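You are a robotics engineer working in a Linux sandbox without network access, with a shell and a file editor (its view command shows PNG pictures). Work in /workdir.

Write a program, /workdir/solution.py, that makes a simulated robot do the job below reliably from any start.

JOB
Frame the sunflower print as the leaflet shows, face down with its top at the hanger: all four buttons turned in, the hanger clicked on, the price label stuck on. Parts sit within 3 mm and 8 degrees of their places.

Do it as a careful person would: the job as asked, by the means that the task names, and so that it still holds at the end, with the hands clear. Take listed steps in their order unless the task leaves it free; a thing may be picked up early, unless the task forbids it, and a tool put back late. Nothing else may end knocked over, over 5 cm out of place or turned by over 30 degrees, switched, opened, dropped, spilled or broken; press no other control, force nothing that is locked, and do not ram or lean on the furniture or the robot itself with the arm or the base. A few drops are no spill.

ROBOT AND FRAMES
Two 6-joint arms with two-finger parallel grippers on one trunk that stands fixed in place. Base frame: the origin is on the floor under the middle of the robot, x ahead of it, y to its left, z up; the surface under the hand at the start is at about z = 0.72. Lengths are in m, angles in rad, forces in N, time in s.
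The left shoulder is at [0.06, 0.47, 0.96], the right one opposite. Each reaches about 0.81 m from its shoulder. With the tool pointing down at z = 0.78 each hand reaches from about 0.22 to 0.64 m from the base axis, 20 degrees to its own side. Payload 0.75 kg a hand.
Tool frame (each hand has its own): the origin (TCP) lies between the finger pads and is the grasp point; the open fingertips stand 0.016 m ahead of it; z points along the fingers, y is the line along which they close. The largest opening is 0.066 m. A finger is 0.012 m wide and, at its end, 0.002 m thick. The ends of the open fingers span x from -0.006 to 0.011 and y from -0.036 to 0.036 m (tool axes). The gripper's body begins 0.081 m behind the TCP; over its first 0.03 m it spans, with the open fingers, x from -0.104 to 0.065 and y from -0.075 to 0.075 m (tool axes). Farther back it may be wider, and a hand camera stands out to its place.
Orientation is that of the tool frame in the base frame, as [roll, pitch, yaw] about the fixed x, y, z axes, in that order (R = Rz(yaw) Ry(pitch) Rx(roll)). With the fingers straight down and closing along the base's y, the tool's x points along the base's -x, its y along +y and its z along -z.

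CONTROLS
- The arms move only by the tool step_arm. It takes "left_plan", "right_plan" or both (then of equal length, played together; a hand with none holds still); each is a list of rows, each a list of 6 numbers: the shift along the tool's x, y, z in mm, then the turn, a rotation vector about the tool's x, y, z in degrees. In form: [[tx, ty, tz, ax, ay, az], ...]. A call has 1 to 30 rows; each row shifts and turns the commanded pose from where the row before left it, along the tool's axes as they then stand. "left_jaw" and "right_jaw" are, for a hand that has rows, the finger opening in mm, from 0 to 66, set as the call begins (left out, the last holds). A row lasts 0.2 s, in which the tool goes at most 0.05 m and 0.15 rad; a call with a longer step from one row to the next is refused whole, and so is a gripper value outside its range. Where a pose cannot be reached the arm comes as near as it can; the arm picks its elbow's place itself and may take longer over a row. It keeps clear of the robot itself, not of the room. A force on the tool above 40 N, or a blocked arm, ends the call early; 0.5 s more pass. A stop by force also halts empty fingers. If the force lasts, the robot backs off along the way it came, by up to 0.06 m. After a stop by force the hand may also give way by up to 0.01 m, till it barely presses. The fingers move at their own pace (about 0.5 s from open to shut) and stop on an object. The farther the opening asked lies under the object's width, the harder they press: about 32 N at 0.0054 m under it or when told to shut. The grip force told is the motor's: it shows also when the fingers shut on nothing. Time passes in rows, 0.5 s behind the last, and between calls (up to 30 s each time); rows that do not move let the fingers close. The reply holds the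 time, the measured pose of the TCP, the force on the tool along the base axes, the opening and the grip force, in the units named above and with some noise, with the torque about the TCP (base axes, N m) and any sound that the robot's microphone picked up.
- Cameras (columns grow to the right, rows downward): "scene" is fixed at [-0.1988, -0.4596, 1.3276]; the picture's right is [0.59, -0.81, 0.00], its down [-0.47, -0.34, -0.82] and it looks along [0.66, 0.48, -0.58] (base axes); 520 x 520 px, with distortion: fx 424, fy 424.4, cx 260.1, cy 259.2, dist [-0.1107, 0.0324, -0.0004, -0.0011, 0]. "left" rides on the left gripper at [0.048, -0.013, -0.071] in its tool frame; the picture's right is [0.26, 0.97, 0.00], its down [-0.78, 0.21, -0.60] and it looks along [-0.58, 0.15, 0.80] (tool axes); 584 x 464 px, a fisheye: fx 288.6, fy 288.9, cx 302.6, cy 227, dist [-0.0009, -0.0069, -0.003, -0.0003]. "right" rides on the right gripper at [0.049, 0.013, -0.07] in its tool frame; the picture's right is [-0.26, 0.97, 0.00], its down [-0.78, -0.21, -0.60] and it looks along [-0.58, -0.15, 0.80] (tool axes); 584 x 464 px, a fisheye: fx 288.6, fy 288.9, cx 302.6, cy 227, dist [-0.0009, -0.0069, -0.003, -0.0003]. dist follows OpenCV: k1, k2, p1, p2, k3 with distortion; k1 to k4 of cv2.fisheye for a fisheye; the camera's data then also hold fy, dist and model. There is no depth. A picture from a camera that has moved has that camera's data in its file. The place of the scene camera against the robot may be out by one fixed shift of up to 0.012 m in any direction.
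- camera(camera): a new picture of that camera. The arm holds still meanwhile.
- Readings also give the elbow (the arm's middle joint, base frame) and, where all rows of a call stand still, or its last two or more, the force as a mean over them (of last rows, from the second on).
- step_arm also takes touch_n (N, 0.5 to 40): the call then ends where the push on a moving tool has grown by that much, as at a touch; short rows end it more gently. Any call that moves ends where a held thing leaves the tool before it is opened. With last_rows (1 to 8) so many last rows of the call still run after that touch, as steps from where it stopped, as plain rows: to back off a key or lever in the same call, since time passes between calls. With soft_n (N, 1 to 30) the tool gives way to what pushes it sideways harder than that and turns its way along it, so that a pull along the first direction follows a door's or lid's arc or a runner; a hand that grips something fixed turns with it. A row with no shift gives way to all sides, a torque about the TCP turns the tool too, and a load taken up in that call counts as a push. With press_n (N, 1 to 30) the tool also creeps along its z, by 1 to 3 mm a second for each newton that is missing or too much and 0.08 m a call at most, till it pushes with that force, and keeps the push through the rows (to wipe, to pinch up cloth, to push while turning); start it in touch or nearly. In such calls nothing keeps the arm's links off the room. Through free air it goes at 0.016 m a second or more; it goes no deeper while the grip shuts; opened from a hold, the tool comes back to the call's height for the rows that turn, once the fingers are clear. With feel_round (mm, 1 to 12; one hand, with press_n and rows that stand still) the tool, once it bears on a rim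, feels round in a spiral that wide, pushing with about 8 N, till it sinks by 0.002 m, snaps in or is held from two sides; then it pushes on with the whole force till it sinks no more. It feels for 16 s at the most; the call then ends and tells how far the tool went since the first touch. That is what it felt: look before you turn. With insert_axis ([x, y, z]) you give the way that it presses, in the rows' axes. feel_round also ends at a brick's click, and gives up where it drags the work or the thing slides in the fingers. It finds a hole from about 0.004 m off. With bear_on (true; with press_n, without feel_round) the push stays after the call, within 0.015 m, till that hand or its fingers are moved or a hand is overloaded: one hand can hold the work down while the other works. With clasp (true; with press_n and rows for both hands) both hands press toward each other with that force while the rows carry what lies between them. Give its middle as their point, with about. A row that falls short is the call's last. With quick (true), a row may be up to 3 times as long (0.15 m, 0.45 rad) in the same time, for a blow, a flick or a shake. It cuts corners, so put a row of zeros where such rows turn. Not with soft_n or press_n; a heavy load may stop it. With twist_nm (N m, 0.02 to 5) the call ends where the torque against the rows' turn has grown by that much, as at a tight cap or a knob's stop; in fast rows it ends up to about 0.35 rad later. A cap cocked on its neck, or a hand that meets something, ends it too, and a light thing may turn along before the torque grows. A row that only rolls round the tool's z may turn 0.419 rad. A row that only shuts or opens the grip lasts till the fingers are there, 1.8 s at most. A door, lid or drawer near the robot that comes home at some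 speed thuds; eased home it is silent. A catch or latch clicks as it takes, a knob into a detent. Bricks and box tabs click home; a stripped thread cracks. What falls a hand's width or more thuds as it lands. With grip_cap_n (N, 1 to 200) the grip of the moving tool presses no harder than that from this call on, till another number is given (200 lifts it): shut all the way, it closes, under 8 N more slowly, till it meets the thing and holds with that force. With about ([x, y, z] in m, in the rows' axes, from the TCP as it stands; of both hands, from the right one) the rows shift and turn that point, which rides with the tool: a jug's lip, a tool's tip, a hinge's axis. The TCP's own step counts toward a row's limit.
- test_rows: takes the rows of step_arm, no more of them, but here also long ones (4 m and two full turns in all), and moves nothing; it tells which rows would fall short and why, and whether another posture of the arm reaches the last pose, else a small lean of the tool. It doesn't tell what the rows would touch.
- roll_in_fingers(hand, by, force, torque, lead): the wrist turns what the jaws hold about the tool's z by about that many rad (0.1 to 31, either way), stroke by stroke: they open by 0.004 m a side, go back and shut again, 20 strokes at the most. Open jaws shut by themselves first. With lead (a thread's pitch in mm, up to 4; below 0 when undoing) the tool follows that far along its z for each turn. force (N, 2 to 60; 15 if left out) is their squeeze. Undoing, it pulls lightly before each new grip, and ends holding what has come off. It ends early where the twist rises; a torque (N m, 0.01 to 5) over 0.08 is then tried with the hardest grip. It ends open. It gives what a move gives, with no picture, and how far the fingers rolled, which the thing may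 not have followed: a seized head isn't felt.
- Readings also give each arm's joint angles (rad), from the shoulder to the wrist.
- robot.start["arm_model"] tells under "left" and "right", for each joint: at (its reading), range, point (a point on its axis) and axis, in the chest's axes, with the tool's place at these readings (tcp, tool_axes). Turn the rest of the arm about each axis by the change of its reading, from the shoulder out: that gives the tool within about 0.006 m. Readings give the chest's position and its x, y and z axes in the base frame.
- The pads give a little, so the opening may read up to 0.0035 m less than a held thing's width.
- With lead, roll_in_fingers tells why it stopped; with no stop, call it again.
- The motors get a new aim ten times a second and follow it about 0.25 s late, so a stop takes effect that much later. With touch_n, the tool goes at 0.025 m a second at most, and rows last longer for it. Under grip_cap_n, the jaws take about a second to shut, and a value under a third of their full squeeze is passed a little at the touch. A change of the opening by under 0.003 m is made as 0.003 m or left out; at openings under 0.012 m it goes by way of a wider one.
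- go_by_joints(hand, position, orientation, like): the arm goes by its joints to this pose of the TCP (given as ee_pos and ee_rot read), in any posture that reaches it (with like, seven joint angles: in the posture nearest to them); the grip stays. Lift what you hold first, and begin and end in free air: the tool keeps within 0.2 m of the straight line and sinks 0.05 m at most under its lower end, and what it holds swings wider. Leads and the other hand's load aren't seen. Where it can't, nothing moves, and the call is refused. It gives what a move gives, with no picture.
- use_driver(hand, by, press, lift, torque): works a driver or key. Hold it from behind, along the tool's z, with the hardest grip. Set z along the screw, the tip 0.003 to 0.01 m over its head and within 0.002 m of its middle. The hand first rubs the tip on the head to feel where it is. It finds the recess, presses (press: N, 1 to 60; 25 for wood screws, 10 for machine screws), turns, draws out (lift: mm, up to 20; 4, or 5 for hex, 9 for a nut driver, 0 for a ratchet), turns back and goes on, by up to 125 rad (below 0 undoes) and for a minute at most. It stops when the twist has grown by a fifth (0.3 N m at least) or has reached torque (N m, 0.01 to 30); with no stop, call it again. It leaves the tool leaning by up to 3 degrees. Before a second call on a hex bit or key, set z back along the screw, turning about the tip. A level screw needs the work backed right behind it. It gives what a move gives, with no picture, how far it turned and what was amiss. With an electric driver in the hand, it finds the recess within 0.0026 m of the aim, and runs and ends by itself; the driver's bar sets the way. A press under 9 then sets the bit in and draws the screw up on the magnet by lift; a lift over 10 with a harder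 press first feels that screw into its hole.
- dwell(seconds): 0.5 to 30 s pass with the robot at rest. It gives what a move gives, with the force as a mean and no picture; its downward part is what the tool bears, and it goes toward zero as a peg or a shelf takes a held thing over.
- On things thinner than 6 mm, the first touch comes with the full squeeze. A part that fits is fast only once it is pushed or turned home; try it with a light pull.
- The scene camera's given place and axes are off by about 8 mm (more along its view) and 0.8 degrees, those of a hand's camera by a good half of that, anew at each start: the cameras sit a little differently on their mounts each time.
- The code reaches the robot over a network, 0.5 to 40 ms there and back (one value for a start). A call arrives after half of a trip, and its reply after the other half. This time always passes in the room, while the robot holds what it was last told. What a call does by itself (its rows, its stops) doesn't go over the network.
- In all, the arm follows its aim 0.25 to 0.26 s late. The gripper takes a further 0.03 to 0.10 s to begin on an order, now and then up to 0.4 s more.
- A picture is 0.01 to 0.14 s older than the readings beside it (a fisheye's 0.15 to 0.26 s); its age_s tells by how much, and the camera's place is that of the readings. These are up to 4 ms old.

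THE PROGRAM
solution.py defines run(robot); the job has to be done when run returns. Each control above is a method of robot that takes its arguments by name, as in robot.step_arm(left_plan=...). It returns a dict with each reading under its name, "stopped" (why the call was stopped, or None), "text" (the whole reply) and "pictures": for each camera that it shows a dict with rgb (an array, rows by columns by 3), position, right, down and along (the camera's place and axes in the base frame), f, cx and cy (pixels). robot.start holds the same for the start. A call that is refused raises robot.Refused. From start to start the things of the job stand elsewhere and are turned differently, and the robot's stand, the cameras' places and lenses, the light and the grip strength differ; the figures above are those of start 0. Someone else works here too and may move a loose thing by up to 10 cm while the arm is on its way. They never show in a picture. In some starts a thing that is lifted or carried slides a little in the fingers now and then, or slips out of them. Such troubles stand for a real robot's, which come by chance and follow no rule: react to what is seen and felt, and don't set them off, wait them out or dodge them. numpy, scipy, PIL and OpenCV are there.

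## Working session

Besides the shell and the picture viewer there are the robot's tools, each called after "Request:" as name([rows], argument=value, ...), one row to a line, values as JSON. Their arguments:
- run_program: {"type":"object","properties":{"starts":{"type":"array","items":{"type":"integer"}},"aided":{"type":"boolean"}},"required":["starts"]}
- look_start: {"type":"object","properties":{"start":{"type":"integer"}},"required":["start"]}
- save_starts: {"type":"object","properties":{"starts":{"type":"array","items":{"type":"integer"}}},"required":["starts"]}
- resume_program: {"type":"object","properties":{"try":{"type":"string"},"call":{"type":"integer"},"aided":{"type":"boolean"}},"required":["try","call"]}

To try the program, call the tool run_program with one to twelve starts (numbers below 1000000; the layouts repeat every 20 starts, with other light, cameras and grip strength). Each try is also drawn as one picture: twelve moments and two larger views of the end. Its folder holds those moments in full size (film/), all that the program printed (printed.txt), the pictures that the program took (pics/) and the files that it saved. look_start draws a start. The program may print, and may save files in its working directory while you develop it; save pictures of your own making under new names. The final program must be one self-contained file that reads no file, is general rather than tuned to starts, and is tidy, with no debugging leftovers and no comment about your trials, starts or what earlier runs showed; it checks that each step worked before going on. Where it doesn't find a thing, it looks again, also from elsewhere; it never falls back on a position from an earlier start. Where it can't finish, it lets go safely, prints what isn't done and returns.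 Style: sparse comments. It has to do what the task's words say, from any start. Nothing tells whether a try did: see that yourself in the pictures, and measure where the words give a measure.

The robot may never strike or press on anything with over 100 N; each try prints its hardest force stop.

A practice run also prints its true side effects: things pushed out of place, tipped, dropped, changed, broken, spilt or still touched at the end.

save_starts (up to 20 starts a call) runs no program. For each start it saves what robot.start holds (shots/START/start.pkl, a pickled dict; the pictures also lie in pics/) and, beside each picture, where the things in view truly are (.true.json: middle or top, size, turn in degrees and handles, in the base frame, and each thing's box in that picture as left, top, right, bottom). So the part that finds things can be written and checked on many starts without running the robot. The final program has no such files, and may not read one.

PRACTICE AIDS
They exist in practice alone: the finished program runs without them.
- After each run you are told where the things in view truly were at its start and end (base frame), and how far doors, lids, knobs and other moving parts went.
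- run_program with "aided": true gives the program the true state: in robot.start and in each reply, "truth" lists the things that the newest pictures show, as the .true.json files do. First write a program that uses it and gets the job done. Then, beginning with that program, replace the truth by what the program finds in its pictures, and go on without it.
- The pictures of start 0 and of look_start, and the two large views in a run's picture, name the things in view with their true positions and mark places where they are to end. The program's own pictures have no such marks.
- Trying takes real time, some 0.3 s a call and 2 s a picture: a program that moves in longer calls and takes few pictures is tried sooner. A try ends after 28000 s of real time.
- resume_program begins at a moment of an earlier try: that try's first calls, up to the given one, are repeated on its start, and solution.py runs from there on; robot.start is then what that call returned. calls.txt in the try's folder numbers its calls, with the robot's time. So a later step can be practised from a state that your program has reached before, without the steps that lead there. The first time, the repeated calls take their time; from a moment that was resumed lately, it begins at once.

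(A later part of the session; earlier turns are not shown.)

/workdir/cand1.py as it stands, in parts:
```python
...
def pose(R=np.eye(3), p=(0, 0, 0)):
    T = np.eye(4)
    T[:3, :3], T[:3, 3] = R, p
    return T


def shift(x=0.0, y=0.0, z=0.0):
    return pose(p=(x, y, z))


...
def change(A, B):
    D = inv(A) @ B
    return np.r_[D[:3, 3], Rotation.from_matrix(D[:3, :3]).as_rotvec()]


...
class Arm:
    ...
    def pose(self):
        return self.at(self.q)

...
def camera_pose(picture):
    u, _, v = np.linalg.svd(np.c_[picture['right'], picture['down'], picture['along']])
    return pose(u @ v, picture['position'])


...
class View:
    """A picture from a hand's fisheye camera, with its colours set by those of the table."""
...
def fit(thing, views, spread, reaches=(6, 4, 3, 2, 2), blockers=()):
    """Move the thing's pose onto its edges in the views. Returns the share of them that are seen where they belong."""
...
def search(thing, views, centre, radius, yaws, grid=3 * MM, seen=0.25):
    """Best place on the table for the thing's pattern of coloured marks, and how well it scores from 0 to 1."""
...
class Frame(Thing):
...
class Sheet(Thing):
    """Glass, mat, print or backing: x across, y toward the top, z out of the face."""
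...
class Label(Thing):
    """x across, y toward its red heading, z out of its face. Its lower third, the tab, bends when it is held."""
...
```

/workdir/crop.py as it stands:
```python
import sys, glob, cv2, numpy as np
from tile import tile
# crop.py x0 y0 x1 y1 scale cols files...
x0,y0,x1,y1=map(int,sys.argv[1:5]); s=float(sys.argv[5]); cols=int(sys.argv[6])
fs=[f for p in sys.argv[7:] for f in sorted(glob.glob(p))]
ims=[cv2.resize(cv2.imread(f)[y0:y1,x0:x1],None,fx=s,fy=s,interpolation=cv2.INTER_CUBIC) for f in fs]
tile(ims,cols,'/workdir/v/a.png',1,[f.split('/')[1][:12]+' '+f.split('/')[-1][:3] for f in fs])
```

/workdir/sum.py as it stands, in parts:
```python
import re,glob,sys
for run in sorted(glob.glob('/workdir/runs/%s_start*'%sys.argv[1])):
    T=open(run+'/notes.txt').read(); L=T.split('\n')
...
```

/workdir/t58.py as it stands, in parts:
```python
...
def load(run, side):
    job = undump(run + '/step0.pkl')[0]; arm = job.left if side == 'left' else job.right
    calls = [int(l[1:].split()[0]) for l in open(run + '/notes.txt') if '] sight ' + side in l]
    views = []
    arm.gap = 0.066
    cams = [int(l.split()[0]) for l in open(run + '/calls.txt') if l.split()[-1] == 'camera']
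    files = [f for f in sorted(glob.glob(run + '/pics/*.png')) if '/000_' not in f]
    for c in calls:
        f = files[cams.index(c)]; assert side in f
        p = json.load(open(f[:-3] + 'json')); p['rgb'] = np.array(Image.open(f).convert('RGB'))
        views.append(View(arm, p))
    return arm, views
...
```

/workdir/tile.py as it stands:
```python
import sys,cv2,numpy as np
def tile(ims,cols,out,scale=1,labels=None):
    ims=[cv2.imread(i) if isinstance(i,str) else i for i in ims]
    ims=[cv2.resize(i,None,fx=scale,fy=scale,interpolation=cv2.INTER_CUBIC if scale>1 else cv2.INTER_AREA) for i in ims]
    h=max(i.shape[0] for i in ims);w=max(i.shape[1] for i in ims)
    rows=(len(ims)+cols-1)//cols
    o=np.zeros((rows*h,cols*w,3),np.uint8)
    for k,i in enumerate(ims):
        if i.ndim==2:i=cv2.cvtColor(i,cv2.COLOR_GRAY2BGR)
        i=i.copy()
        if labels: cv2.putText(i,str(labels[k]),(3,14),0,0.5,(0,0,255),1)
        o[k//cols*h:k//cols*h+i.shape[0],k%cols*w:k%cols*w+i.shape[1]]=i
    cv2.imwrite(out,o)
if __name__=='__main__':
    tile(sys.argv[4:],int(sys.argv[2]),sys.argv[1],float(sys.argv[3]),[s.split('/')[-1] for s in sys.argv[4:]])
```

View /workdir/v/a.png

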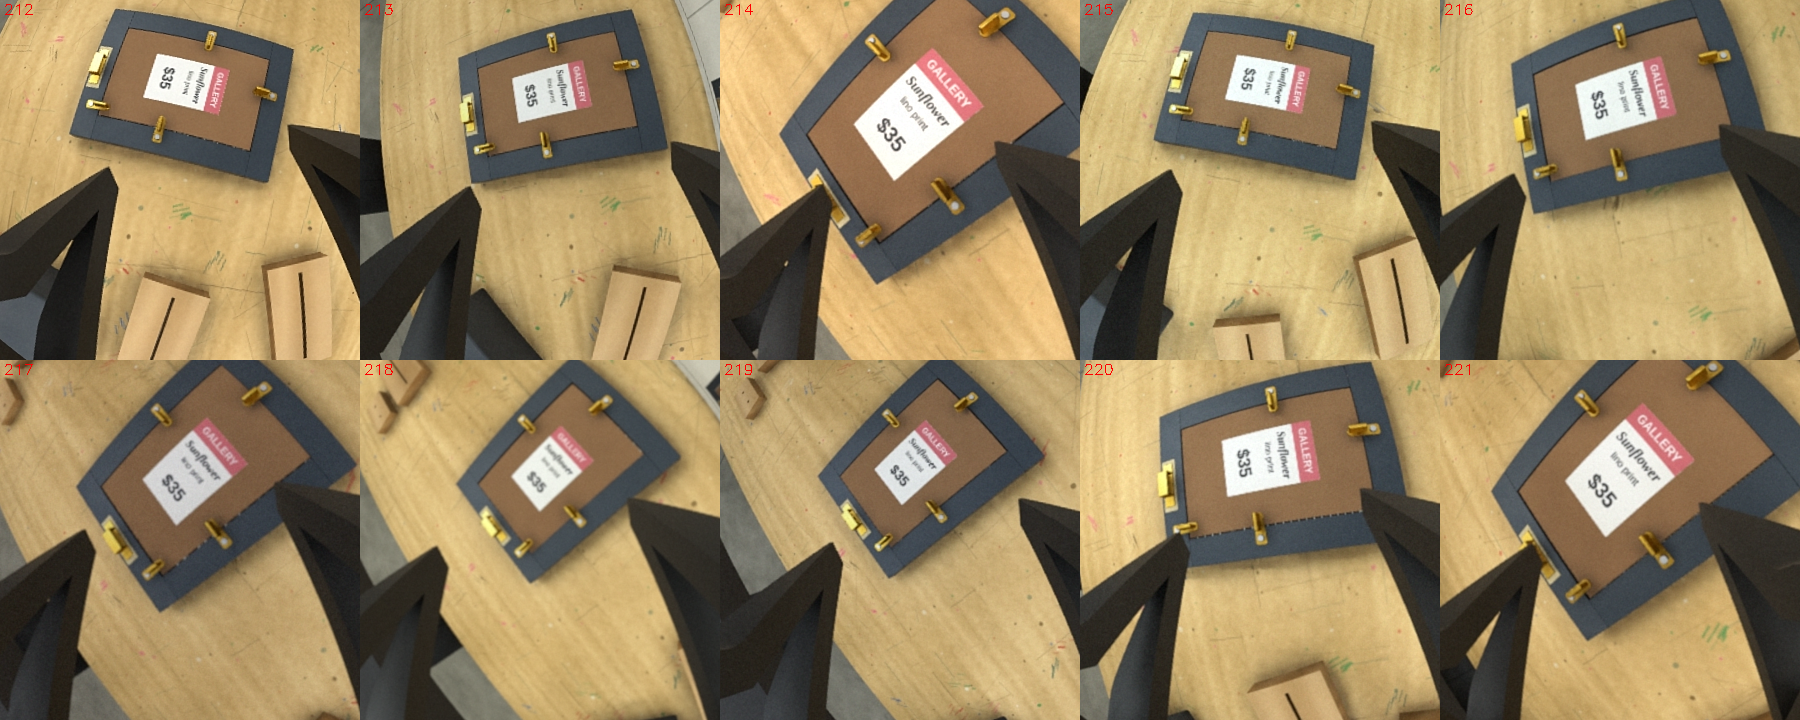

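```bash
cd /workdir && ls runs | head -30 | tr '\n' ' '; grep -il leaflet dev/*.py t*.py | tr '\n' ' '; ls runs/001*/pics runs/002*/pics 2>/dev/null | head -60 | tr '\n' ' '
```

```text
002_start3 003_start13 004_start13 005_start13 006_start13 007_start13 008_start13 009_start0 009_start6 010_start0 010_start13 010_start27 011_start14 011_start15 011_start6 011_start9 012_start9 013_start7 014_start7 015_start7 016_start7 017_start7 018_start7 019_start7 020_start7 021_start14 021_start2 021_start7 022_start14 023_start14 dev/s14.py t10.py t11.py t39.py t40.py t43.py runs/002_start3/pics: 000_left.json 000_left.png 000_right.json 000_right.png 000_scene.json 000_scene.png 
```

```bash
cd /workdir && cat t10.py | head -30; ls runs/003_start13/pics | tr '\n' ' '; ls runs/004_start13/pics | tr '\n' ' '; rm -f v/a.png; python - <<'EOF'
import glob, cv2, json, numpy as np
from tile import tile
# pick hand pictures whose camera faces the leaflet most squarely
best=[]
for f in glob.glob('runs/*/pics/*_left.json')+glob.glob('runs/*/pics/*_right.json'):
    j=json.load(open(f)); p=np.array(j['position']); a=np.array(j['along'])
    d=np.array([0.73,0.04,0.83])-p; r=np.linalg.norm(d)
    c=d@a/r
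    if c>0.93 and d[0]/r>0.55: best.append((r,f))
best.sort(); print(len(best),best[:6])
EOF
```

```text
from lib import *
runs=['011_start6','011_start9','011_start14','011_start15','009_start0']
out={}
def add(n,v,P):
    uv=v.project(P); ok=v.sees(uv)&(apply(inv(v.pose),P)[:,2]>0)
    if ok.sum()>5: out.setdefault(n,[]).append(np.median(sample(np.dstack(v.colours()).astype(np.float32),uv[ok]),0))
ims=[]
for run in runs:
    job,views,T=undump(f'runs/{run}/survey.pkl'); fix(views)
    def st(n): t=T[n]; return flat(*t['centre'][:2],t['yaw']*DEG)
    g=np.array([(x,0,z) for x in np.linspace(-.035,.035,7) for z in np.linspace(.05,.14,7)])
    for v in views:
        for n in ['glass pane','backing board','window mat','sunflower print']:
            if n not in T: continue
            S=st(n); eye=apply(inv(S),v.pose[:3,3])
            if abs(eye[1])<0.3*length(eye): continue
            P=g if n[0] in 'gb' else np.array([(x,0,z) for x in (-.044,.044) for z in np.linspace(.09,.14,7)])
            add(n+('F' if eye[1]<0 else 'B'),v,apply(S,P))
        add('frame',v,apply(job.places[0],outline(corners(135,185,16),.01)[0]))
        add('plate',v,apply(job.places[0],outline(corners(16,6,16,-91.6))[0]))
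        if 'label feeder' in T: add('feeder',v,apply(st('label feeder'),outline(corners(90,40,75,25),.01)[0])); add('label',v,apply(st('price label'),outline(corners(40,40,75,-10),.01)[0])); add('header',v,apply(st('price label'),outline(corners(36,6,75,30),.004)[0]))
        add('block',v,apply(st('hanger block'),outline(corners(50,24,18),.005)[0]))
        add('table',v,apply(job.places[0],outline(corners(40,80,0),.01)[0]))
        add('leaflet',v,np.array([(x,y,.72+(x-.66)*1.37) for x in (.72,.75,.78) for y in np.linspace(-.1,.15,9)]))
    for v in (views[-3],views[-1],views[5],views[7]): ims.append(big(v)[:330,60:540])
for n,a in out.items(): print('%-18s %3d'%(n,len(a)),np.percentile(a,[5,50,95],axis=0).T.round(2).tolist())
show(ims[:16],4)
000_left.json 000_left.png 000_right.json 000_right.png 000_scene.json 000_scene.png 006_left.json 006_left.png 000_left.json 000_left.png 000_right.json 000_right.png 000_scene.json 000_scene.png 003_left.json 003_left.png 006_left.json 006_left.png 008_left.json 008_left.png 012_right.json 012_right.png 014_right.json 014_right.png 016_right.json 016_right.png 021_right.json 021_right.png 026_left.json 026_left.png 029_left.json 029_left.png 032_left.json 032_left.png 034_left.json 034_left.png 038_left.json 038_left.png 040_left.json 040_left.png 607 [(np.float64(0.26639941816753276), 'runs/004_start13/pics/008_left.json'), (np.float64(0.2994486433430614), 'runs/092_start210/pics/573_right.json'), (np.float64(0.31598180327354297), 'runs/026_start15/pics/368_left.json'), (np.float64(0.33364828787212436), 'runs/054_start108/pics/165_left.json'), (np.float64(0.337278920183281), 'runs/003_start13/pics/006_left.json'), (np.float64(0.35439058960418235), 'runs/077_start172/pics/232_right.json')]
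```

```bash
cd /workdir && rm -f v/a.png; python crop.py 0 0 584 464 1.6 2 runs/004_start13/pics/008_left.png runs/003_start13/pics/006_left.png
```

```text
(no output)
```

View /workdir/v/a.png

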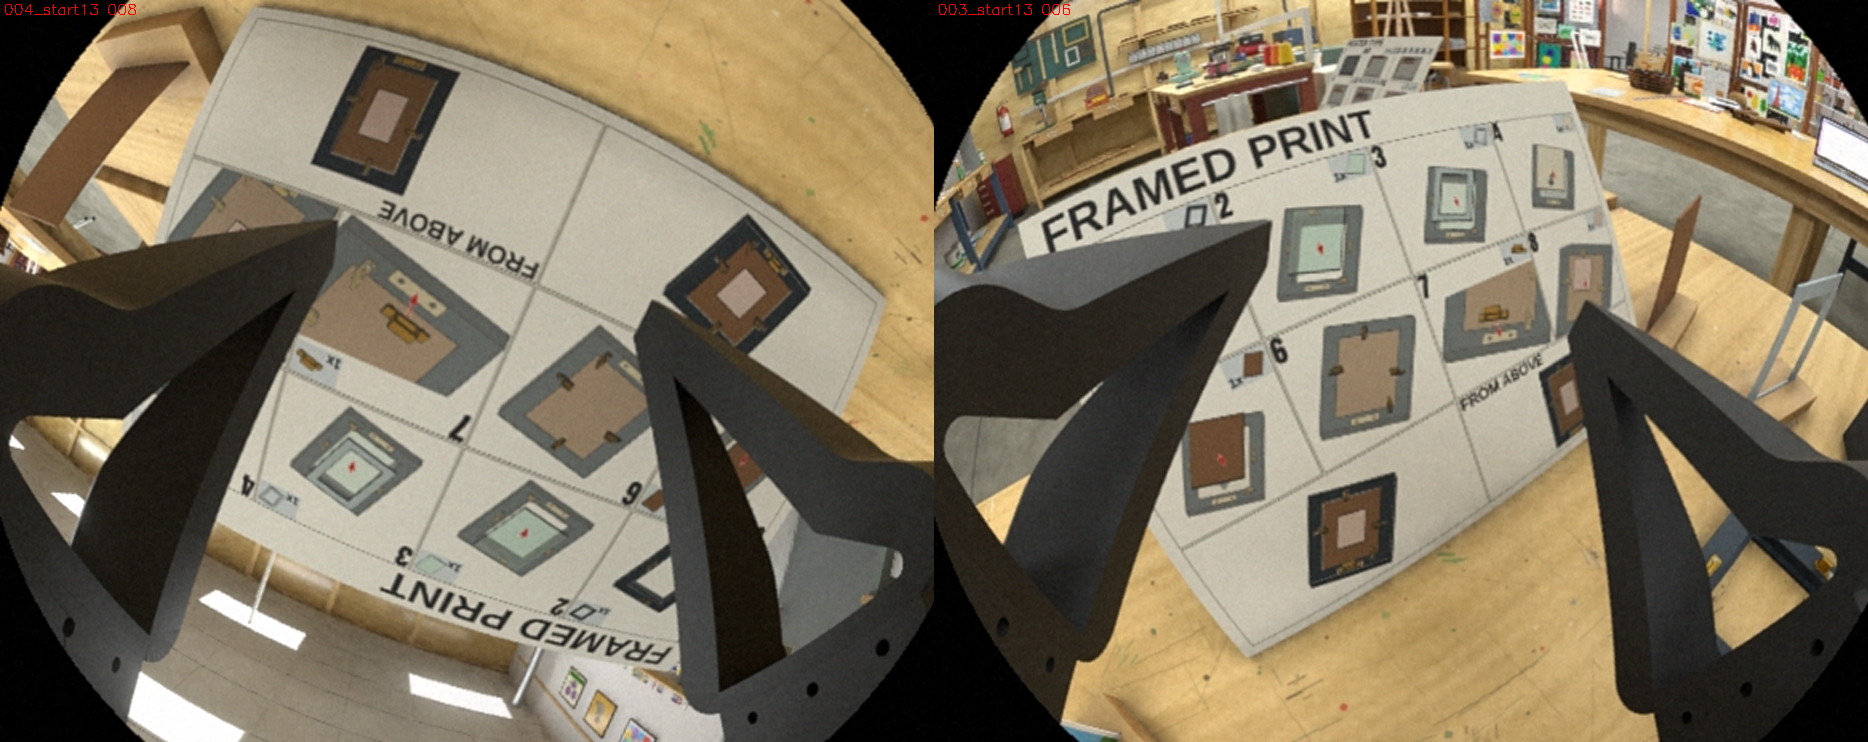

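```bash
cd /workdir && cat > meas.py <<'EOF'
import sys, glob, json, importlib.util, numpy as np, cv2
spec=importlib.util.spec_from_file_location('s','/workdir/cand1.py'); s=importlib.util.module_from_spec(spec); spec.loader.exec_module(s)
MM,DEG=s.MM,s.DEG
def view(f):
    j=json.load(open(f[:-3]+'json')); v=s.View.__new__(s.View)
    v.focal=np.array([j['f'],j.get('fy',j['f'])]); v.centre=np.array([j['cx'],j['cy']]); v.bend=np.r_[j['dist'][3::-1],1.0]
    v.rgb=cv2.imread(f)[...,::-1].astype(np.float32); v.pose=s.camera_pose(j)
    m=np.zeros(v.rgb.shape[:2],np.uint8); cv2.circle(m,(292,232),285,1,-1); v.free=m>0
    px=v.rgb[v.free]+1; w=px[(px[:,2]<0.7*px[:,0])&(px[:,1]>120)&(px[:,1]>0.72*px[:,0])]
    v.rgb*=np.float32(s.WOOD/np.median(w,0)); return v
for d in sorted(glob.glob('/workdir/runs/%s_start*'%sys.argv[1])):
    out=[]
    for f in sorted(glob.glob(d+'/pics/*.png'))[-3:]:
        v=view(f); job=type('J',(),{})(); fr=s.Frame(); fr.filled=[s.Sheet('',t,0,0) for t in (2,2,2,3)]
        fr.pose=s.HANGING
        sc,fr.pose=s.search(fr,[v],fr.centre,0.06,np.arange(-110,-69,3)*DEG,3*MM,0.1)
        s.fit(fr,[v],s.LOOSE,(12,8,5,3,2,1.5)); sh=s.fit(fr,[v],s.LOOSE,(3,2,1.5))
        lb=s.Label(); lb.pose=fr.pose@s.shift(z=fr.floor+0.3*MM)
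        ls=s.fit(lb,[v],[5*MM,5*MM,0.3*MM,0.01,0.01,0.1],(12,8,5,3,2)); m=s.change(fr.pose,lb.pose)
        if sh>0.5 and ls>0.8: out.append([m[0]/MM,m[1]/MM,m[5]/DEG])
    out=np.array(out); mean=out.mean(0) if len(out) else np.full(3,np.nan)
    print(d[-3:],'mean',mean.round(1),'off %.1f'%np.hypot(*mean[:2]),out[:,:2].round(1).tolist() if len(out) else '')
EOF
python meas.py 100
```

```text
212 mean [-0.6  1.   0.2] off 1.2 [[-0.5, 0.9], [-0.6, 1.0], [-0.8, 1.0]]
213 mean [-0.7  0.3  0.1] off 0.8 [[-0.5, 0.2], [-0.8, 0.4], [-0.9, 0.3]]
214 mean [-0.8  0.7 -0.2] off 1.1 [[-0.9, 0.5], [-0.7, 0.8], [-0.9, 0.7]]
215 mean [-1.  -0.1 -0. ] off 1.0 [[-0.8, -0.2], [-1.0, -0.0], [-1.1, -0.1]]
216 mean [1.4 1.6 0.1] off 2.1 [[1.5, 1.3], [1.4, 1.7], [1.3, 1.7]]
217 mean [ 1.3  0.2 -0.2] off 1.3 [[1.5, -0.1], [1.2, 0.3], [1.0, 0.3]]
218 mean [-0.2 -1.6 -0.1] off 1.6 [[-0.3, -1.9], [-0.0, -1.5], [-0.2, -1.4]]
219 mean [-0.2 -0.4  0.1] off 0.5 [[0.1, -0.7], [-0.2, -0.3], [-0.4, -0.4]]
220 mean [-1.9  1.2 -0.2] off 2.2 [[-1.6, 0.9], [-1.9, 1.3], [-2.2, 1.3]]
221 mean [ 0.9  1.3 -0. ] off 1.6 [[1.0, 1.4], [0.7, 1.2]]
```

Request:
run_program(starts=[222,223,224,225,226,227,228,229,230,231])

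```text
start 222: the program ran to its end; ended at 1154 s after 530 calls; force stops 0; side effects: none; picture: runs/101_start222/film.png
truly, at the start (base frame, m): picture frame middle [0.43, -0.023, 0.728], turned -78.0 degrees; glass pane middle [0.439, 0.343, 0.802], turned -82.0 degrees; window mat middle [0.5, -0.309, 0.802], turned -88.0 degrees; sunflower print middle [0.567, 0.312, 0.802], turned -60.0 degrees; backing board middle [0.592, -0.295, 0.802], turned -85.0 degrees; price label middle [0.321, -0.341, 0.795], turned -110.0 degrees; picture hanger middle [0.301, 0.182, 0.725], turned 14.0 degrees; left turn button middle [0.42, 0.037, 0.741], turned to 0.0 degrees (shut 0.0, open 90.0); top turn button middle [0.357, -0.091, 0.741], turned to 0.0 degrees (shut 0.0, open 90.0); label feeder middle [0.364, -0.357, 0.757], turned -110.0 degrees; bottom turn button middle [0.51, 0.014, 0.741], turned to 0.0 degrees (shut 0.0, open 90.0); right turn button middle [0.441, -0.083, 0.741], turned to 0.0 degrees (shut 0.0, open 90.0); sheet holder middle [0.498, -0.309, 0.731], turned -88.0 degrees; hanger block middle [0.34, 0.29, 0.729], turned -90.0 degrees; sheet holder middle [0.592, -0.295, 0.731], turned -85.0 degrees; sheet holder middle [0.44, 0.344, 0.731], turned -82.0 degrees
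truly, at the end (base frame, m): picture frame middle [0.477, -0.009, 0.728], turned -89.0 degrees; sunflower print middle [0.476, -0.009, 0.731], turned -89.0 degrees; backing board middle [0.477, -0.009, 0.733], turned -89.0 degrees; price label middle [0.477, -0.009, 0.735], turned -90.0 degrees; picture hanger middle [0.385, -0.01, 0.738], turned 91.0 degrees; label feeder middle [0.364, -0.357, 0.757], turned -110.0 degrees; hanger block middle [0.34, 0.29, 0.729], turned -90.0 degrees; sheet holder middle [0.439, 0.344, 0.731], turned -79.0 degrees; sheet holder middle [0.496, -0.309, 0.731], turned -89.0 degrees; sheet holder middle [0.568, 0.313, 0.731], turned -60.0 degrees; sheet holder middle [0.592, -0.295, 0.731], turned -85.0 degrees; top turn button middle [0.402, -0.051, 0.741], turned to 90.0 degrees (shut 0.0, open 90.0); right turn button middle [0.466, -0.06, 0.741], turned to 90.0 degrees (shut 0.0, open 90.0)
truly, parts that move: left turn button turns from 0 (shut) to 90 (open) degrees: 0 at the start, 0 to 90 on the way, 90 at the end; top turn button turns from 0 (shut) to 90 (open) degrees: 0 at the start, 0 to 90 on the way, 90 at the end; bottom turn button turns from 0 (shut) to 90 (open) degrees: 0 at the start, 0 to 90 on the way, 90 at the end; right turn button turns from 0 (shut) to 90 (open) degrees: 0 at the start, 0 to 90 on the way, 90 at the end
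Trying again, since no free way for the right arm.
Trying again, since the price label is not seen in the hand.
The print is framed.

start 223: the program ran to its end; ended at 1075 s after 523 calls; force stops 0; side effects: none; picture: runs/101_start223/film.png
truly, at the start (base frame, m): picture frame middle [0.437, 0.022, 0.728], turned -121.0 degrees; glass pane middle [0.461, 0.318, 0.802], turned -76.0 degrees; window mat middle [0.485, -0.332, 0.802], turned -99.0 degrees; sunflower print middle [0.61, 0.33, 0.802], turned -85.0 degrees; backing board middle [0.601, -0.265, 0.802], turned -89.0 degrees; price label middle [0.315, -0.295, 0.795], turned -93.0 degrees; picture hanger middle [0.308, 0.197, 0.725], turned -143.0 degrees; top turn button middle [0.337, 0.022, 0.741], turned to 0.0 degrees (shut 0.0, open 90.0); right turn button middle [0.404, -0.028, 0.741], turned to 0.0 degrees (shut 0.0, open 90.0); left turn button middle [0.47, 0.073, 0.741], turned to 0.0 degrees (shut 0.0, open 90.0); bottom turn button middle [0.521, -0.005, 0.741], turned to 0.0 degrees (shut 0.0, open 90.0); hanger block middle [0.34, 0.29, 0.729], turned -90.0 degrees; sheet holder middle [0.462, 0.318, 0.731], turned -76.0 degrees
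truly, at the end (base frame, m): picture frame middle [0.478, -0.013, 0.728], turned -90.0 degrees; sunflower print middle [0.477, -0.013, 0.731], turned -90.0 degrees; backing board middle [0.478, -0.013, 0.733], turned -90.0 degrees; price label middle [0.48, -0.015, 0.735], turned -90.0 degrees; picture hanger middle [0.386, -0.013, 0.738], turned 90.0 degrees; label feeder middle [0.359, -0.297, 0.757], turned -93.0 degrees; hanger block middle [0.34, 0.29, 0.729], turned -90.0 degrees; sheet holder middle [0.464, 0.318, 0.731], turned -75.0 degrees; sheet holder middle [0.482, -0.331, 0.731], turned -99.0 degrees; sheet holder middle [0.611, 0.33, 0.731], turned -85.0 degrees; sheet holder middle [0.6, -0.266, 0.731], turned -89.0 degrees; top turn button middle [0.402, -0.055, 0.741], turned to 90.0 degrees (shut 0.0, open 90.0); right turn button middle [0.465, -0.064, 0.741], turned to 90.0 degrees (shut 0.0, open 90.0)
truly, parts that move: top turn button turns from 0 (shut) to 90 (open) degrees: 0 at the start, 0 to 90 on the way, 90 at the end; right turn button turns from 0 (shut) to 90 (open) degrees: 0 at the start, 0 to 90 on the way, 90 at the end; left turn button turns from 0 (shut) to 90 (open) degrees: 0 at the start, 0 to 90 on the way, 90 at the end; bottom turn button turns from 0 (shut) to 90 (open) degrees: 0 at the start, 0 to 90 on the way, 90 at the end
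The print is framed.

start 224: the program ran to its end; ended at 1087 s after 517 calls; force stops 0; side effects: none; picture: runs/101_start224/film.png
truly, at the start (base frame, m): picture frame middle [0.395, 0.07, 0.728], turned -77.0 degrees; glass pane middle [0.434, 0.318, 0.802], turned -71.0 degrees; window mat middle [0.536, -0.281, 0.802], turned -61.0 degrees; sunflower print middle [0.587, 0.333, 0.802], turned -126.0 degrees; backing board middle [0.657, -0.332, 0.802], turned -83.0 degrees; price label middle [0.318, -0.276, 0.795], turned -122.0 degrees; picture hanger middle [0.306, 0.211, 0.725], turned -42.0 degrees; label feeder middle [0.357, -0.3, 0.757], turned -122.0 degrees; left turn button middle [0.383, 0.13, 0.741], turned to 0.0 degrees (shut 0.0, open 90.0); top turn button middle [0.322, 0.001, 0.741], turned to 0.0 degrees (shut 0.0, open 90.0); right turn button middle [0.406, 0.011, 0.741], turned to 0.0 degrees (shut 0.0, open 90.0); bottom turn button middle [0.474, 0.109, 0.741], turned to 0.0 degrees (shut 0.0, open 90.0); sheet holder middle [0.534, -0.282, 0.731], turned -61.0 degrees; hanger block middle [0.34, 0.29, 0.729], turned -90.0 degrees; sheet holder middle [0.435, 0.319, 0.731], turned -71.0 degrees; sheet holder middle [0.657, -0.332, 0.731], turned -83.0 degrees
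truly, at the end (base frame, m): picture frame middle [0.484, -0.009, 0.728], turned -90.0 degrees; sunflower print middle [0.483, -0.009, 0.731], turned -90.0 degrees; backing board middle [0.485, -0.008, 0.733], turned -90.0 degrees; price label middle [0.486, -0.009, 0.735], turned -90.0 degrees; picture hanger middle [0.392, -0.009, 0.738], turned 90.0 degrees; label feeder middle [0.357, -0.3, 0.757], turned -122.0 degrees; hanger block middle [0.34, 0.29, 0.729], turned -90.0 degrees; sheet holder middle [0.435, 0.32, 0.731], turned -71.0 degrees; sheet holder middle [0.536, -0.281, 0.731], turned -62.0 degrees; sheet holder middle [0.59, 0.331, 0.731], turned -126.0 degrees; sheet holder middle [0.635, -0.336, 0.731], turned -84.0 degrees; top turn button middle [0.408, -0.051, 0.741], turned to 90.0 degrees (shut 0.0, open 90.0); right turn button middle [0.472, -0.06, 0.741], turned to 90.0 degrees (shut 0.0, open 90.0)
truly, parts that move: left turn button turns from 0 (shut) to 90 (open) degrees: 0 at the start, 0 to 90 on the way, 90 at the end; top turn button turns from 0 (shut) to 90 (open) degrees: 0 at the start, 0 to 90 on the way, 90 at the end; right turn button turns from 0 (shut) to 90 (open) degrees: 0 at the start, 0 to 90 on the way, 90 at the end; bottom turn button turns from 0 (shut) to 90 (open) degrees: 0 at the start, 0 to 90 on the way, 90 at the end
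The print is framed.

start 225: the program ran to its end; ended at 1021 s after 491 calls; force stops 0; side effects: none; picture: runs/101_start225/film.png
truly, at the start (base frame, m): picture frame middle [0.422, 0.068, 0.728], turned -71.0 degrees; glass pane middle [0.436, 0.322, 0.802], turned -102.0 degrees; window mat middle [0.494, -0.331, 0.802], turned -90.0 degrees; sunflower print middle [0.547, 0.344, 0.802], turned -95.0 degrees; backing board middle [0.597, -0.37, 0.802], turned -108.0 degrees; price label middle [0.318, -0.303, 0.795], turned -124.0 degrees; picture hanger middle [0.264, 0.163, 0.725], turned 61.0 degrees; left turn button middle [0.405, 0.126, 0.741], turned to 0.0 degrees (shut 0.0, open 90.0); bottom turn button middle [0.497, 0.114, 0.741], turned to 0.0 degrees (shut 0.0, open 90.0); right turn button middle [0.439, 0.01, 0.741], turned to 0.0 degrees (shut 0.0, open 90.0); top turn button middle [0.357, -0.008, 0.741], turned to 0.0 degrees (shut 0.0, open 90.0); hanger block middle [0.34, 0.29, 0.729], turned -90.0 degrees; sheet holder middle [0.437, 0.322, 0.731], turned -102.0 degrees; sheet holder middle [0.549, 0.344, 0.731], turned -95.0 degrees; framing leaflet middle [0.767, -0.002, 0.853], turned -85.0 degrees
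truly, at the end (base frame, m): picture frame middle [0.482, -0.008, 0.728], turned -90.0 degrees; sunflower print middle [0.481, -0.008, 0.731], turned -90.0 degrees; backing board middle [0.481, -0.009, 0.733], turned -90.0 degrees; price label middle [0.482, -0.01, 0.735], turned -90.0 degrees; picture hanger middle [0.39, -0.008, 0.738], turned 90.0 degrees; label feeder middle [0.356, -0.329, 0.757], turned -124.0 degrees; hanger block middle [0.34, 0.29, 0.729], turned -90.0 degrees; sheet holder middle [0.437, 0.322, 0.731], turned -102.0 degrees; sheet holder middle [0.493, -0.331, 0.731], turned -90.0 degrees; sheet holder middle [0.548, 0.344, 0.731], turned -96.0 degrees; sheet holder middle [0.598, -0.37, 0.731], turned -108.0 degrees; top turn button middle [0.406, -0.05, 0.741], turned to 90.0 degrees (shut 0.0, open 90.0); right turn button middle [0.469, -0.059, 0.741], turned to 89.5 degrees (shut 0.0, open 90.0)
truly, parts that move: left turn button turns from 0 (shut) to 90 (open) degrees: 0 at the start, 0 to 90 on the way, 90 at the end; bottom turn button turns from 0 (shut) to 90 (open) degrees: 0 at the start, 0 to 90 on the way, 90 at the end; right turn button turns from 0 (shut) to 90 (open) degrees: 0 at the start, 0 to 89.5 on the way, 89.5 at the end; top turn button turns from 0 (shut) to 90 (open) degrees: 0 at the start, 0 to 90 on the way, 90 at the end
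The print is framed.

start 226: the program ran to its end; ended at 1038 s after 487 calls; force stops 0; side effects: none; picture: runs/101_start226/film.png
truly, at the start (base frame, m): picture frame middle [0.445, -0.082, 0.728], turned -29.0 degrees; glass pane middle [0.371, 0.345, 0.802], turned -79.0 degrees; window mat middle [0.439, -0.308, 0.802], turned -93.0 degrees; sunflower print middle [0.579, 0.309, 0.802], turned -83.0 degrees; backing board middle [0.527, -0.296, 0.802], turned -91.0 degrees; price label middle [0.255, -0.284, 0.795], turned -92.0 degrees; picture hanger middle [0.394, 0.122, 0.725], turned -97.0 degrees; left turn button middle [0.393, -0.051, 0.741], turned to 0.0 degrees (shut 0.0, open 90.0); bottom turn button middle [0.469, 0.002, 0.741], turned to 0.0 degrees (shut 0.0, open 90.0); label feeder middle [0.3, -0.286, 0.757], turned -92.0 degrees; sheet holder middle [0.437, -0.308, 0.731], turned -93.0 degrees; sheet holder middle [0.527, -0.296, 0.731], turned -91.0 degrees; right turn button middle [0.497, -0.114, 0.741], turned to 0.0 degrees (shut 0.0, open 90.0); top turn button middle [0.449, -0.183, 0.741], turned to 0.0 degrees (shut 0.0, open 90.0); hanger block middle [0.29, 0.29, 0.729], turned -90.0 degrees; sheet holder middle [0.372, 0.345, 0.731], turned -79.0 degrees
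truly, at the end (base frame, m): picture frame middle [0.475, -0.015, 0.728], turned -91.0 degrees; backing board middle [0.475, -0.014, 0.733], turned -91.0 degrees; price label middle [0.475, -0.014, 0.735], turned -90.0 degrees; picture hanger middle [0.383, -0.013, 0.738], turned 89.0 degrees; label feeder middle [0.3, -0.286, 0.757], turned -92.0 degrees; sheet holder middle [0.371, 0.345, 0.731], turned -79.0 degrees; hanger block middle [0.29, 0.29, 0.729], turned -90.0 degrees; sheet holder middle [0.437, -0.308, 0.731], turned -93.0 degrees; sheet holder middle [0.528, -0.296, 0.731], turned -90.0 degrees; sheet holder middle [0.581, 0.31, 0.731], turned -83.0 degrees; top turn button middle [0.399, -0.056, 0.741], turned to 90.0 degrees (shut 0.0, open 90.0); right turn button middle [0.462, -0.065, 0.741], turned to 90.0 degrees (shut 0.0, open 90.0)
truly, parts that move: left turn button turns from 0 (shut) to 90 (open) degrees: 0 at the start, 0 to 90 on the way, 90 at the end; bottom turn button turns from 0 (shut) to 90 (open) degrees: 0 at the start, 0 to 90 on the way, 90 at the end; right turn button turns from 0 (shut) to 90 (open) degrees: 0 at the start, 0 to 90 on the way, 90 at the end; top turn button turns from 0 (shut) to 90 (open) degrees: 0 at the start, 0 to 90 on the way, 90 at the end
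The print is framed.

start 227: the program ran to its end; ended at 1015 s after 478 calls; force stops 0; side effects: none; picture: runs/101_start227/film.png
truly, at the start (base frame, m): picture frame middle [0.476, 0.002, 0.728], turned -82.0 degrees; glass pane middle [0.496, 0.304, 0.802], turned -83.0 degrees; window mat middle [0.516, -0.334, 0.802], turned -114.0 degrees; sunflower print middle [0.634, 0.315, 0.802], turned -107.0 degrees; backing board middle [0.732, -0.311, 0.802], turned -99.0 degrees; price label middle [0.31, -0.364, 0.795], turned -81.0 degrees; picture hanger middle [0.311, 0.279, 0.725], turned -180.0 degrees; label feeder middle [0.355, -0.357, 0.757], turned -81.0 degrees; top turn button middle [0.398, -0.061, 0.741], turned to 0.0 degrees (shut 0.0, open 90.0); left turn button middle [0.47, 0.062, 0.741], turned to 0.0 degrees (shut 0.0, open 90.0); right turn button middle [0.482, -0.058, 0.741], turned to 0.0 degrees (shut 0.0, open 90.0); hanger block middle [0.39, 0.24, 0.729], turned -90.0 degrees; sheet holder middle [0.515, -0.333, 0.731], turned -114.0 degrees; bottom turn button middle [0.558, 0.033, 0.741], turned to 0.0 degrees (shut 0.0, open 90.0); sheet holder middle [0.497, 0.304, 0.731], turned -83.0 degrees
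truly, at the end (base frame, m): picture frame middle [0.477, 0.001, 0.728], turned -90.0 degrees; backing board middle [0.476, 0.002, 0.733], turned -89.0 degrees; price label middle [0.476, 0.003, 0.735], turned -89.0 degrees; picture hanger middle [0.385, 0.001, 0.738], turned 90.0 degrees; label feeder middle [0.355, -0.357, 0.757], turned -81.0 degrees; hanger block middle [0.39, 0.24, 0.729], turned -90.0 degrees; sheet holder middle [0.498, 0.305, 0.731], turned -82.0 degrees; sheet holder middle [0.514, -0.334, 0.731], turned -115.0 degrees; sheet holder middle [0.628, 0.317, 0.731], turned -107.0 degrees; top turn button middle [0.401, -0.041, 0.741], turned to 90.0 degrees (shut 0.0, open 90.0); right turn button middle [0.465, -0.049, 0.741], turned to 90.0 degrees (shut 0.0, open 90.0)
truly, parts that move: top turn button turns from 0 (shut) to 90 (open) degrees: 0 at the start, 0 to 90 on the way, 90 at the end; left turn button turns from 0 (shut) to 90 (open) degrees: 0 at the start, 0 to 90 on the way, 90 at the end; right turn button turns from 0 (shut) to 90 (open) degrees: 0 at the start, 0 to 90 on the way, 90 at the end; bottom turn button turns from 0 (shut) to 90 (open) degrees: 0 at the start, 0 to 90 on the way, 90 at the end
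The print is framed.

start 228: the program ran to its end; ended at 1079 s after 535 calls; force stops 0; side effects: none; picture: runs/101_start228/film.png
truly, at the start (base frame, m): picture frame middle [0.45, 0.025, 0.728], turned -52.0 degrees; glass pane middle [0.452, 0.32, 0.802], turned -80.0 degrees; window mat middle [0.464, -0.268, 0.802], turned -90.0 degrees; sunflower print middle [0.642, 0.24, 0.802], turned -101.0 degrees; backing board middle [0.585, -0.281, 0.802], turned -87.0 degrees; price label middle [0.297, -0.316, 0.795], turned -103.0 degrees; picture hanger middle [0.432, 0.187, 0.725], turned -12.0 degrees; left turn button middle [0.414, 0.074, 0.741], turned to 0.0 degrees (shut 0.0, open 90.0); top turn button middle [0.414, -0.069, 0.741], turned to 0.0 degrees (shut 0.0, open 90.0); right turn button middle [0.485, -0.024, 0.741], turned to 0.0 degrees (shut 0.0, open 90.0); bottom turn button middle [0.505, 0.093, 0.741], turned to 0.0 degrees (shut 0.0, open 90.0); hanger block middle [0.34, 0.29, 0.729], turned -90.0 degrees
truly, at the end (base frame, m): picture frame middle [0.488, -0.003, 0.728], turned -89.0 degrees; sunflower print middle [0.488, -0.002, 0.731], turned -89.0 degrees; backing board middle [0.489, -0.002, 0.733], turned -89.0 degrees; price label middle [0.49, -0.003, 0.735], turned -89.0 degrees; picture hanger middle [0.397, -0.004, 0.738], turned 91.0 degrees; label feeder middle [0.341, -0.326, 0.757], turned -103.0 degrees; hanger block middle [0.34, 0.29, 0.729], turned -90.0 degrees; sheet holder middle [0.452, 0.32, 0.731], turned -80.0 degrees; sheet holder middle [0.46, -0.269, 0.731], turned -91.0 degrees; sheet holder middle [0.584, -0.281, 0.731], turned -87.0 degrees; top turn button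 middle [0.413, -0.046, 0.741], turned to 90.0 degrees (shut 0.0, open 90.0); sheet holder middle [0.615, 0.247, 0.731], turned -101.0 degrees; right turn button middle [0.477, -0.054, 0.741], turned to 90.0 degrees (shut 0.0, open 90.0)
truly, parts that move: left turn button turns from 0 (shut) to 90 (open) degrees: 0 at the start, 0 to 90 on the way, 90 at the end; top turn button turns from 0 (shut) to 90 (open) degrees: 0 at the start, 0 to 90 on the way, 90 at the end; right turn button turns from 0 (shut) to 90 (open) degrees: 0 at the start, 0 to 90 on the way, 90 at the end; bottom turn button turns from 0 (shut) to 90 (open) degrees: 0 at the start, 0 to 90 on the way, 90 at the end
The print is framed.

start 229: the program ran to its end; ended at 1091 s after 526 calls; force stops 0; side effects: none; picture: runs/101_start229/film.png
truly, at the start (base frame, m): picture frame middle [0.379, -0.011, 0.728], turned -56.0 degrees; glass pane middle [0.441, 0.328, 0.802], turned -109.0 degrees; window mat middle [0.584, -0.29, 0.802], turned -83.0 degrees; sunflower print middle [0.581, 0.412, 0.802], turned -66.0 degrees; backing board middle [0.632, -0.136, 0.802], turned -102.0 degrees; price label middle [0.307, -0.269, 0.795], turned -114.0 degrees; picture hanger middle [0.283, 0.252, 0.725], turned -67.0 degrees; left turn button middle [0.347, 0.041, 0.741], turned to 0.0 degrees (shut 0.0, open 90.0); bottom turn button middle [0.439, 0.053, 0.741], turned to 0.0 degrees (shut 0.0, open 90.0); label feeder middle [0.349, -0.288, 0.757], turned -114.0 degrees; top turn button middle [0.337, -0.102, 0.741], turned to 0.0 degrees (shut 0.0, open 90.0); right turn button middle [0.411, -0.062, 0.741], turned to 0.0 degrees (shut 0.0, open 90.0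); hanger block middle [0.34, 0.34, 0.729], turned -90.0 degrees; sheet holder middle [0.443, 0.327, 0.731], turned -109.0 degrees; sheet holder middle [0.583, -0.29, 0.731], turned -83.0 degrees; sheet holder middle [0.632, -0.136, 0.731], turned -102.0 degrees
truly, at the end (base frame, m): picture frame middle [0.476, -0.009, 0.728], turned -90.0 degrees; backing board middle [0.476, -0.009, 0.733], turned -90.0 degrees; price label middle [0.477, -0.008, 0.735], turned -90.0 degrees; picture hanger middle [0.384, -0.009, 0.738], turned 90.0 degrees; label feeder middle [0.349, -0.288, 0.757], turned -114.0 degrees; hanger block middle [0.34, 0.34, 0.729], turned -90.0 degrees; sheet holder middle [0.443, 0.327, 0.731], turned -109.0 degrees; sheet holder middle [0.583, 0.413, 0.731], turned -66.0 degrees; sheet holder middle [0.582, -0.29, 0.731], turned -82.0 degrees; top turn button middle [0.4, -0.051, 0.741], turned to 90.0 degrees (shut 0.0, open 90.0); right turn button middle [0.464, -0.06, 0.741], turned to 90.0 degrees (shut 0.0, open 90.0)
truly, parts that move: left turn button turns from 0 (shut) to 90 (open) degrees: 0 at the start, 0 to 90 on the way, 90 at the end; bottom turn button turns from 0 (shut) to 90 (open) degrees: 0 at the start, 0 to 90 on the way, 90 at the end; top turn button turns from 0 (shut) to 90 (open) degrees: 0 at the start, 0 to 90 on the way, 90 at the end; right turn button turns from 0 (shut) to 90 (open) degrees: 0 at the start, 0 to 90 on the way, 90 at the end
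The print is framed.

start 230: the program ran to its end; ended at 1087 s after 508 calls; force stops 0; side effects: none; picture: runs/101_start230/film.png
truly, at the start (base frame, m): picture frame middle [0.447, -0.045, 0.728], turned -76.0 degrees; glass pane middle [0.445, 0.341, 0.802], turned -117.0 degrees; window mat middle [0.486, -0.366, 0.802], turned -77.0 degrees; sunflower print middle [0.619, 0.321, 0.802], turned -86.0 degrees; backing board middle [0.618, -0.327, 0.802], turned -67.0 degrees; price label middle [0.284, -0.335, 0.795], turned -74.0 degrees; picture hanger middle [0.283, 0.167, 0.725], turned 175.0 degrees; label feeder middle [0.327, -0.323, 0.757], turned -74.0 degrees; sheet holder middle [0.484, -0.366, 0.731], turned -77.0 degrees; top turn button middle [0.377, -0.116, 0.741], turned to 0.0 degrees (shut 0.0, open 90.0); right turn button middle [0.46, -0.105, 0.741], turned to 0.0 degrees (shut 0.0, open 90.0); left turn button middle [0.435, 0.014, 0.741], turned to 0.0 degrees (shut 0.0, open 90.0); sheet holder middle [0.618, -0.327, 0.731], turned -67.0 degrees; bottom turn button middle [0.526, -0.005, 0.741], turned to 0.0 degrees (shut 0.0, open 90.0); hanger block middle [0.34, 0.29, 0.729], turned -90.0 degrees
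truly, at the end (base frame, m): picture frame middle [0.482, -0.003, 0.728], turned -82.0 degrees; sunflower print middle [0.481, -0.002, 0.731], turned -82.0 degrees; backing board middle [0.482, -0.002, 0.733], turned -82.0 degrees; price label middle [0.482, -0.001, 0.735], turned -83.0 degrees; picture hanger middle [0.391, -0.015, 0.738], turned 98.0 degrees; label feeder middle [0.327, -0.323, 0.757], turned -74.0 degrees; hanger block middle [0.34, 0.29, 0.729], turned -90.0 degrees; sheet holder middle [0.445, 0.341, 0.731], turned -119.0 degrees; sheet holder middle [0.485, -0.366, 0.731], turned -77.0 degrees; sheet holder middle [0.622, 0.321, 0.731], turned -86.0 degrees; sheet holder middle [0.619, -0.326, 0.731], turned -67.0 degrees; top turn button middle [0.412, -0.054, 0.741], turned to 90.0 degrees (shut 0.0, open 90.0); left turn button middle [0.487, 0.049, 0.741], turned to 90.0 degrees (shut 0.0, open 90.0)
truly, parts that move: top turn button turns from 0 (shut) to 90 (open) degrees: 0 at the start, 0 to 90 on the way, 90 at the end; right turn button turns from 0 (shut) to 90 (open) degrees: 0 at the start, 0 to 90 on the way, 90 at the end; left turn button turns from 0 (shut) to 90 (open) degrees: 0 at the start, 0 to 90 on the way, 90 at the end; bottom turn button turns from 0 (shut) to 90 (open) degrees: 0 at the start, 0 to 90 on the way, 90 at the end
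Trying again, since the glass pane did not come out of its holder.
The print is framed.

start 231: the program ran to its end; ended at 1027 s after 486 calls; force stops 0; side effects: none; picture: runs/101_start231/film.png
truly, at the start (base frame, m): picture frame middle [0.402, -0.059, 0.728], turned -96.0 degrees; glass pane middle [0.466, 0.332, 0.802], turned -76.0 degrees; window mat middle [0.538, -0.273, 0.802], turned -103.0 degrees; sunflower print middle [0.564, 0.32, 0.802], turned -90.0 degrees; backing board middle [0.653, -0.287, 0.802], turned -70.0 degrees; price label middle [0.269, -0.266, 0.795], turned -93.0 degrees; picture hanger middle [0.381, 0.207, 0.725], turned 115.0 degrees; left turn button middle [0.411, 0.001, 0.741], turned to 0.0 degrees (shut 0.0, open 90.0); label feeder middle [0.314, -0.268, 0.757], turned -93.0 degrees; top turn button middle [0.311, -0.101, 0.741], turned to 0.0 degrees (shut 0.0, open 90.0); bottom turn button middle [0.489, -0.049, 0.741], turned to 0.0 degrees (shut 0.0, open 90.0); right turn button middle [0.393, -0.119, 0.741], turned to 0.0 degrees (shut 0.0, open 90.0); sheet holder middle [0.536, -0.272, 0.731], turned -103.0 degrees; hanger block middle [0.34, 0.29, 0.729], turned -90.0 degrees; sheet holder middle [0.467, 0.332, 0.731], turned -76.0 degrees; sheet holder middle [0.653, -0.287, 0.731], turned -70.0 degrees
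truly, at the end (base frame, m): picture frame middle [0.477, -0.008, 0.728], turned -91.0 degrees; sunflower print middle [0.477, -0.007, 0.731], turned -91.0 degrees; backing board middle [0.477, -0.008, 0.733], turned -91.0 degrees; price label middle [0.476, -0.009, 0.735], turned -91.0 degrees; picture hanger middle [0.386, -0.006, 0.738], turned 89.0 degrees; label feeder middle [0.314, -0.268, 0.757], turned -93.0 degrees; hanger block middle [0.34, 0.29, 0.729], turned -90.0 degrees; sheet holder middle [0.467, 0.333, 0.731], turned -72.0 degrees; sheet holder middle [0.535, -0.272, 0.731], turned -102.0 degrees; sheet holder middle [0.567, 0.32, 0.731], turned -90.0 degrees; top turn button middle [0.401, -0.048, 0.741], turned to 90.0 degrees (shut 0.0, open 90.0); sheet holder middle [0.627, -0.298, 0.731], turned -70.0 degrees; right turn button middle [0.465, -0.058, 0.741], turned to 90.0 degrees (shut 0.0, open 90.0)
truly, parts that move: left turn button turns from 0 (shut) to 90 (open) degrees: 0 at the start, 0 to 90 on the way, 90 at the end; top turn button turns from 0 (shut) to 90 (open) degrees: 0 at the start, 0 to 90 on the way, 90 at the end; bottom turn button turns from 0 (shut) to 90 (open) degrees: 0 at the start, 0 to 90 on the way, 90 at the end; right turn button turns from 0 (shut) to 90 (open) degrees: 0 at the start, 0 to 90 on the way, 90 at the end
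The print is framed.
```

```bash
cd /workdir && cmp solution.py cand1.py; python meas.py 101
```

```text
222 mean [ 0.4  0.1 -0.3] off 0.4 [[0.3, -0.1], [0.5, 0.2], [0.4, 0.1]]
223 mean [ 1.4  2.  -0.2] off 2.4 [[1.8, 1.7], [1.3, 2.2], [1.1, 2.1]]
224 mean [ 0.1  1.9 -0.3] off 1.9 [[0.5, 1.5], [0.1, 2.2], [-0.2, 2.0]]
225 mean [ 1.7  0.2 -0.1] off 1.7 [[1.7, -0.1], [1.8, 0.2], [1.6, 0.4]]
226 mean [-0.1  0.1  0.4] off 0.2 [[-0.0, 0.0], [-0.0, 0.2], [-0.2, 0.2]]
227 mean [-1.2 -0.8  0.1] off 1.4 [[-0.9, -0.9], [-1.2, -0.7], [-1.4, -0.7]]
228 mean [0.8 1.9 0. ] off 2.1 [[1.2, 1.6], [0.8, 2.2], [0.4, 1.9]]
229 mean [-0.6  0.9 -0.1] off 1.0 [[-0.5, 0.8], [-0.5, 1.0], [-0.6, 0.8]]
230 mean [-1.5  0.1 -0.3] off 1.5 [[-1.6, -0.2], [-1.5, 0.3], [-1.6, 0.2]]
231 mean [ 0.9 -0.9 -0. ] off 1.2 [[0.9, -1.1], [1.1, -0.7], [0.7, -0.8]]
```

```bash
cd /workdir && ls runs/101_start222/pics/*.png | tail -22 | xargs -n1 basename | tr '\n' ' '; rm -f v/a.png; python crop.py 60 0 524 400 0.8 5 $(ls runs/101_start222/pics/*.png | tail -22 | head -15)
```

```text
415_left.png 416_right.png 423_right.png 437_right.png 439_right.png 451_right.png 470_left.png 478_right.png 479_left.png 489_left.png 494_right.png 496_right.png 502_right.png 521_right.png 522_left.png 523_left.png 526_left.png 530_left.png 533_right.png 578_right.png 582_left.png 585_right.png 
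```

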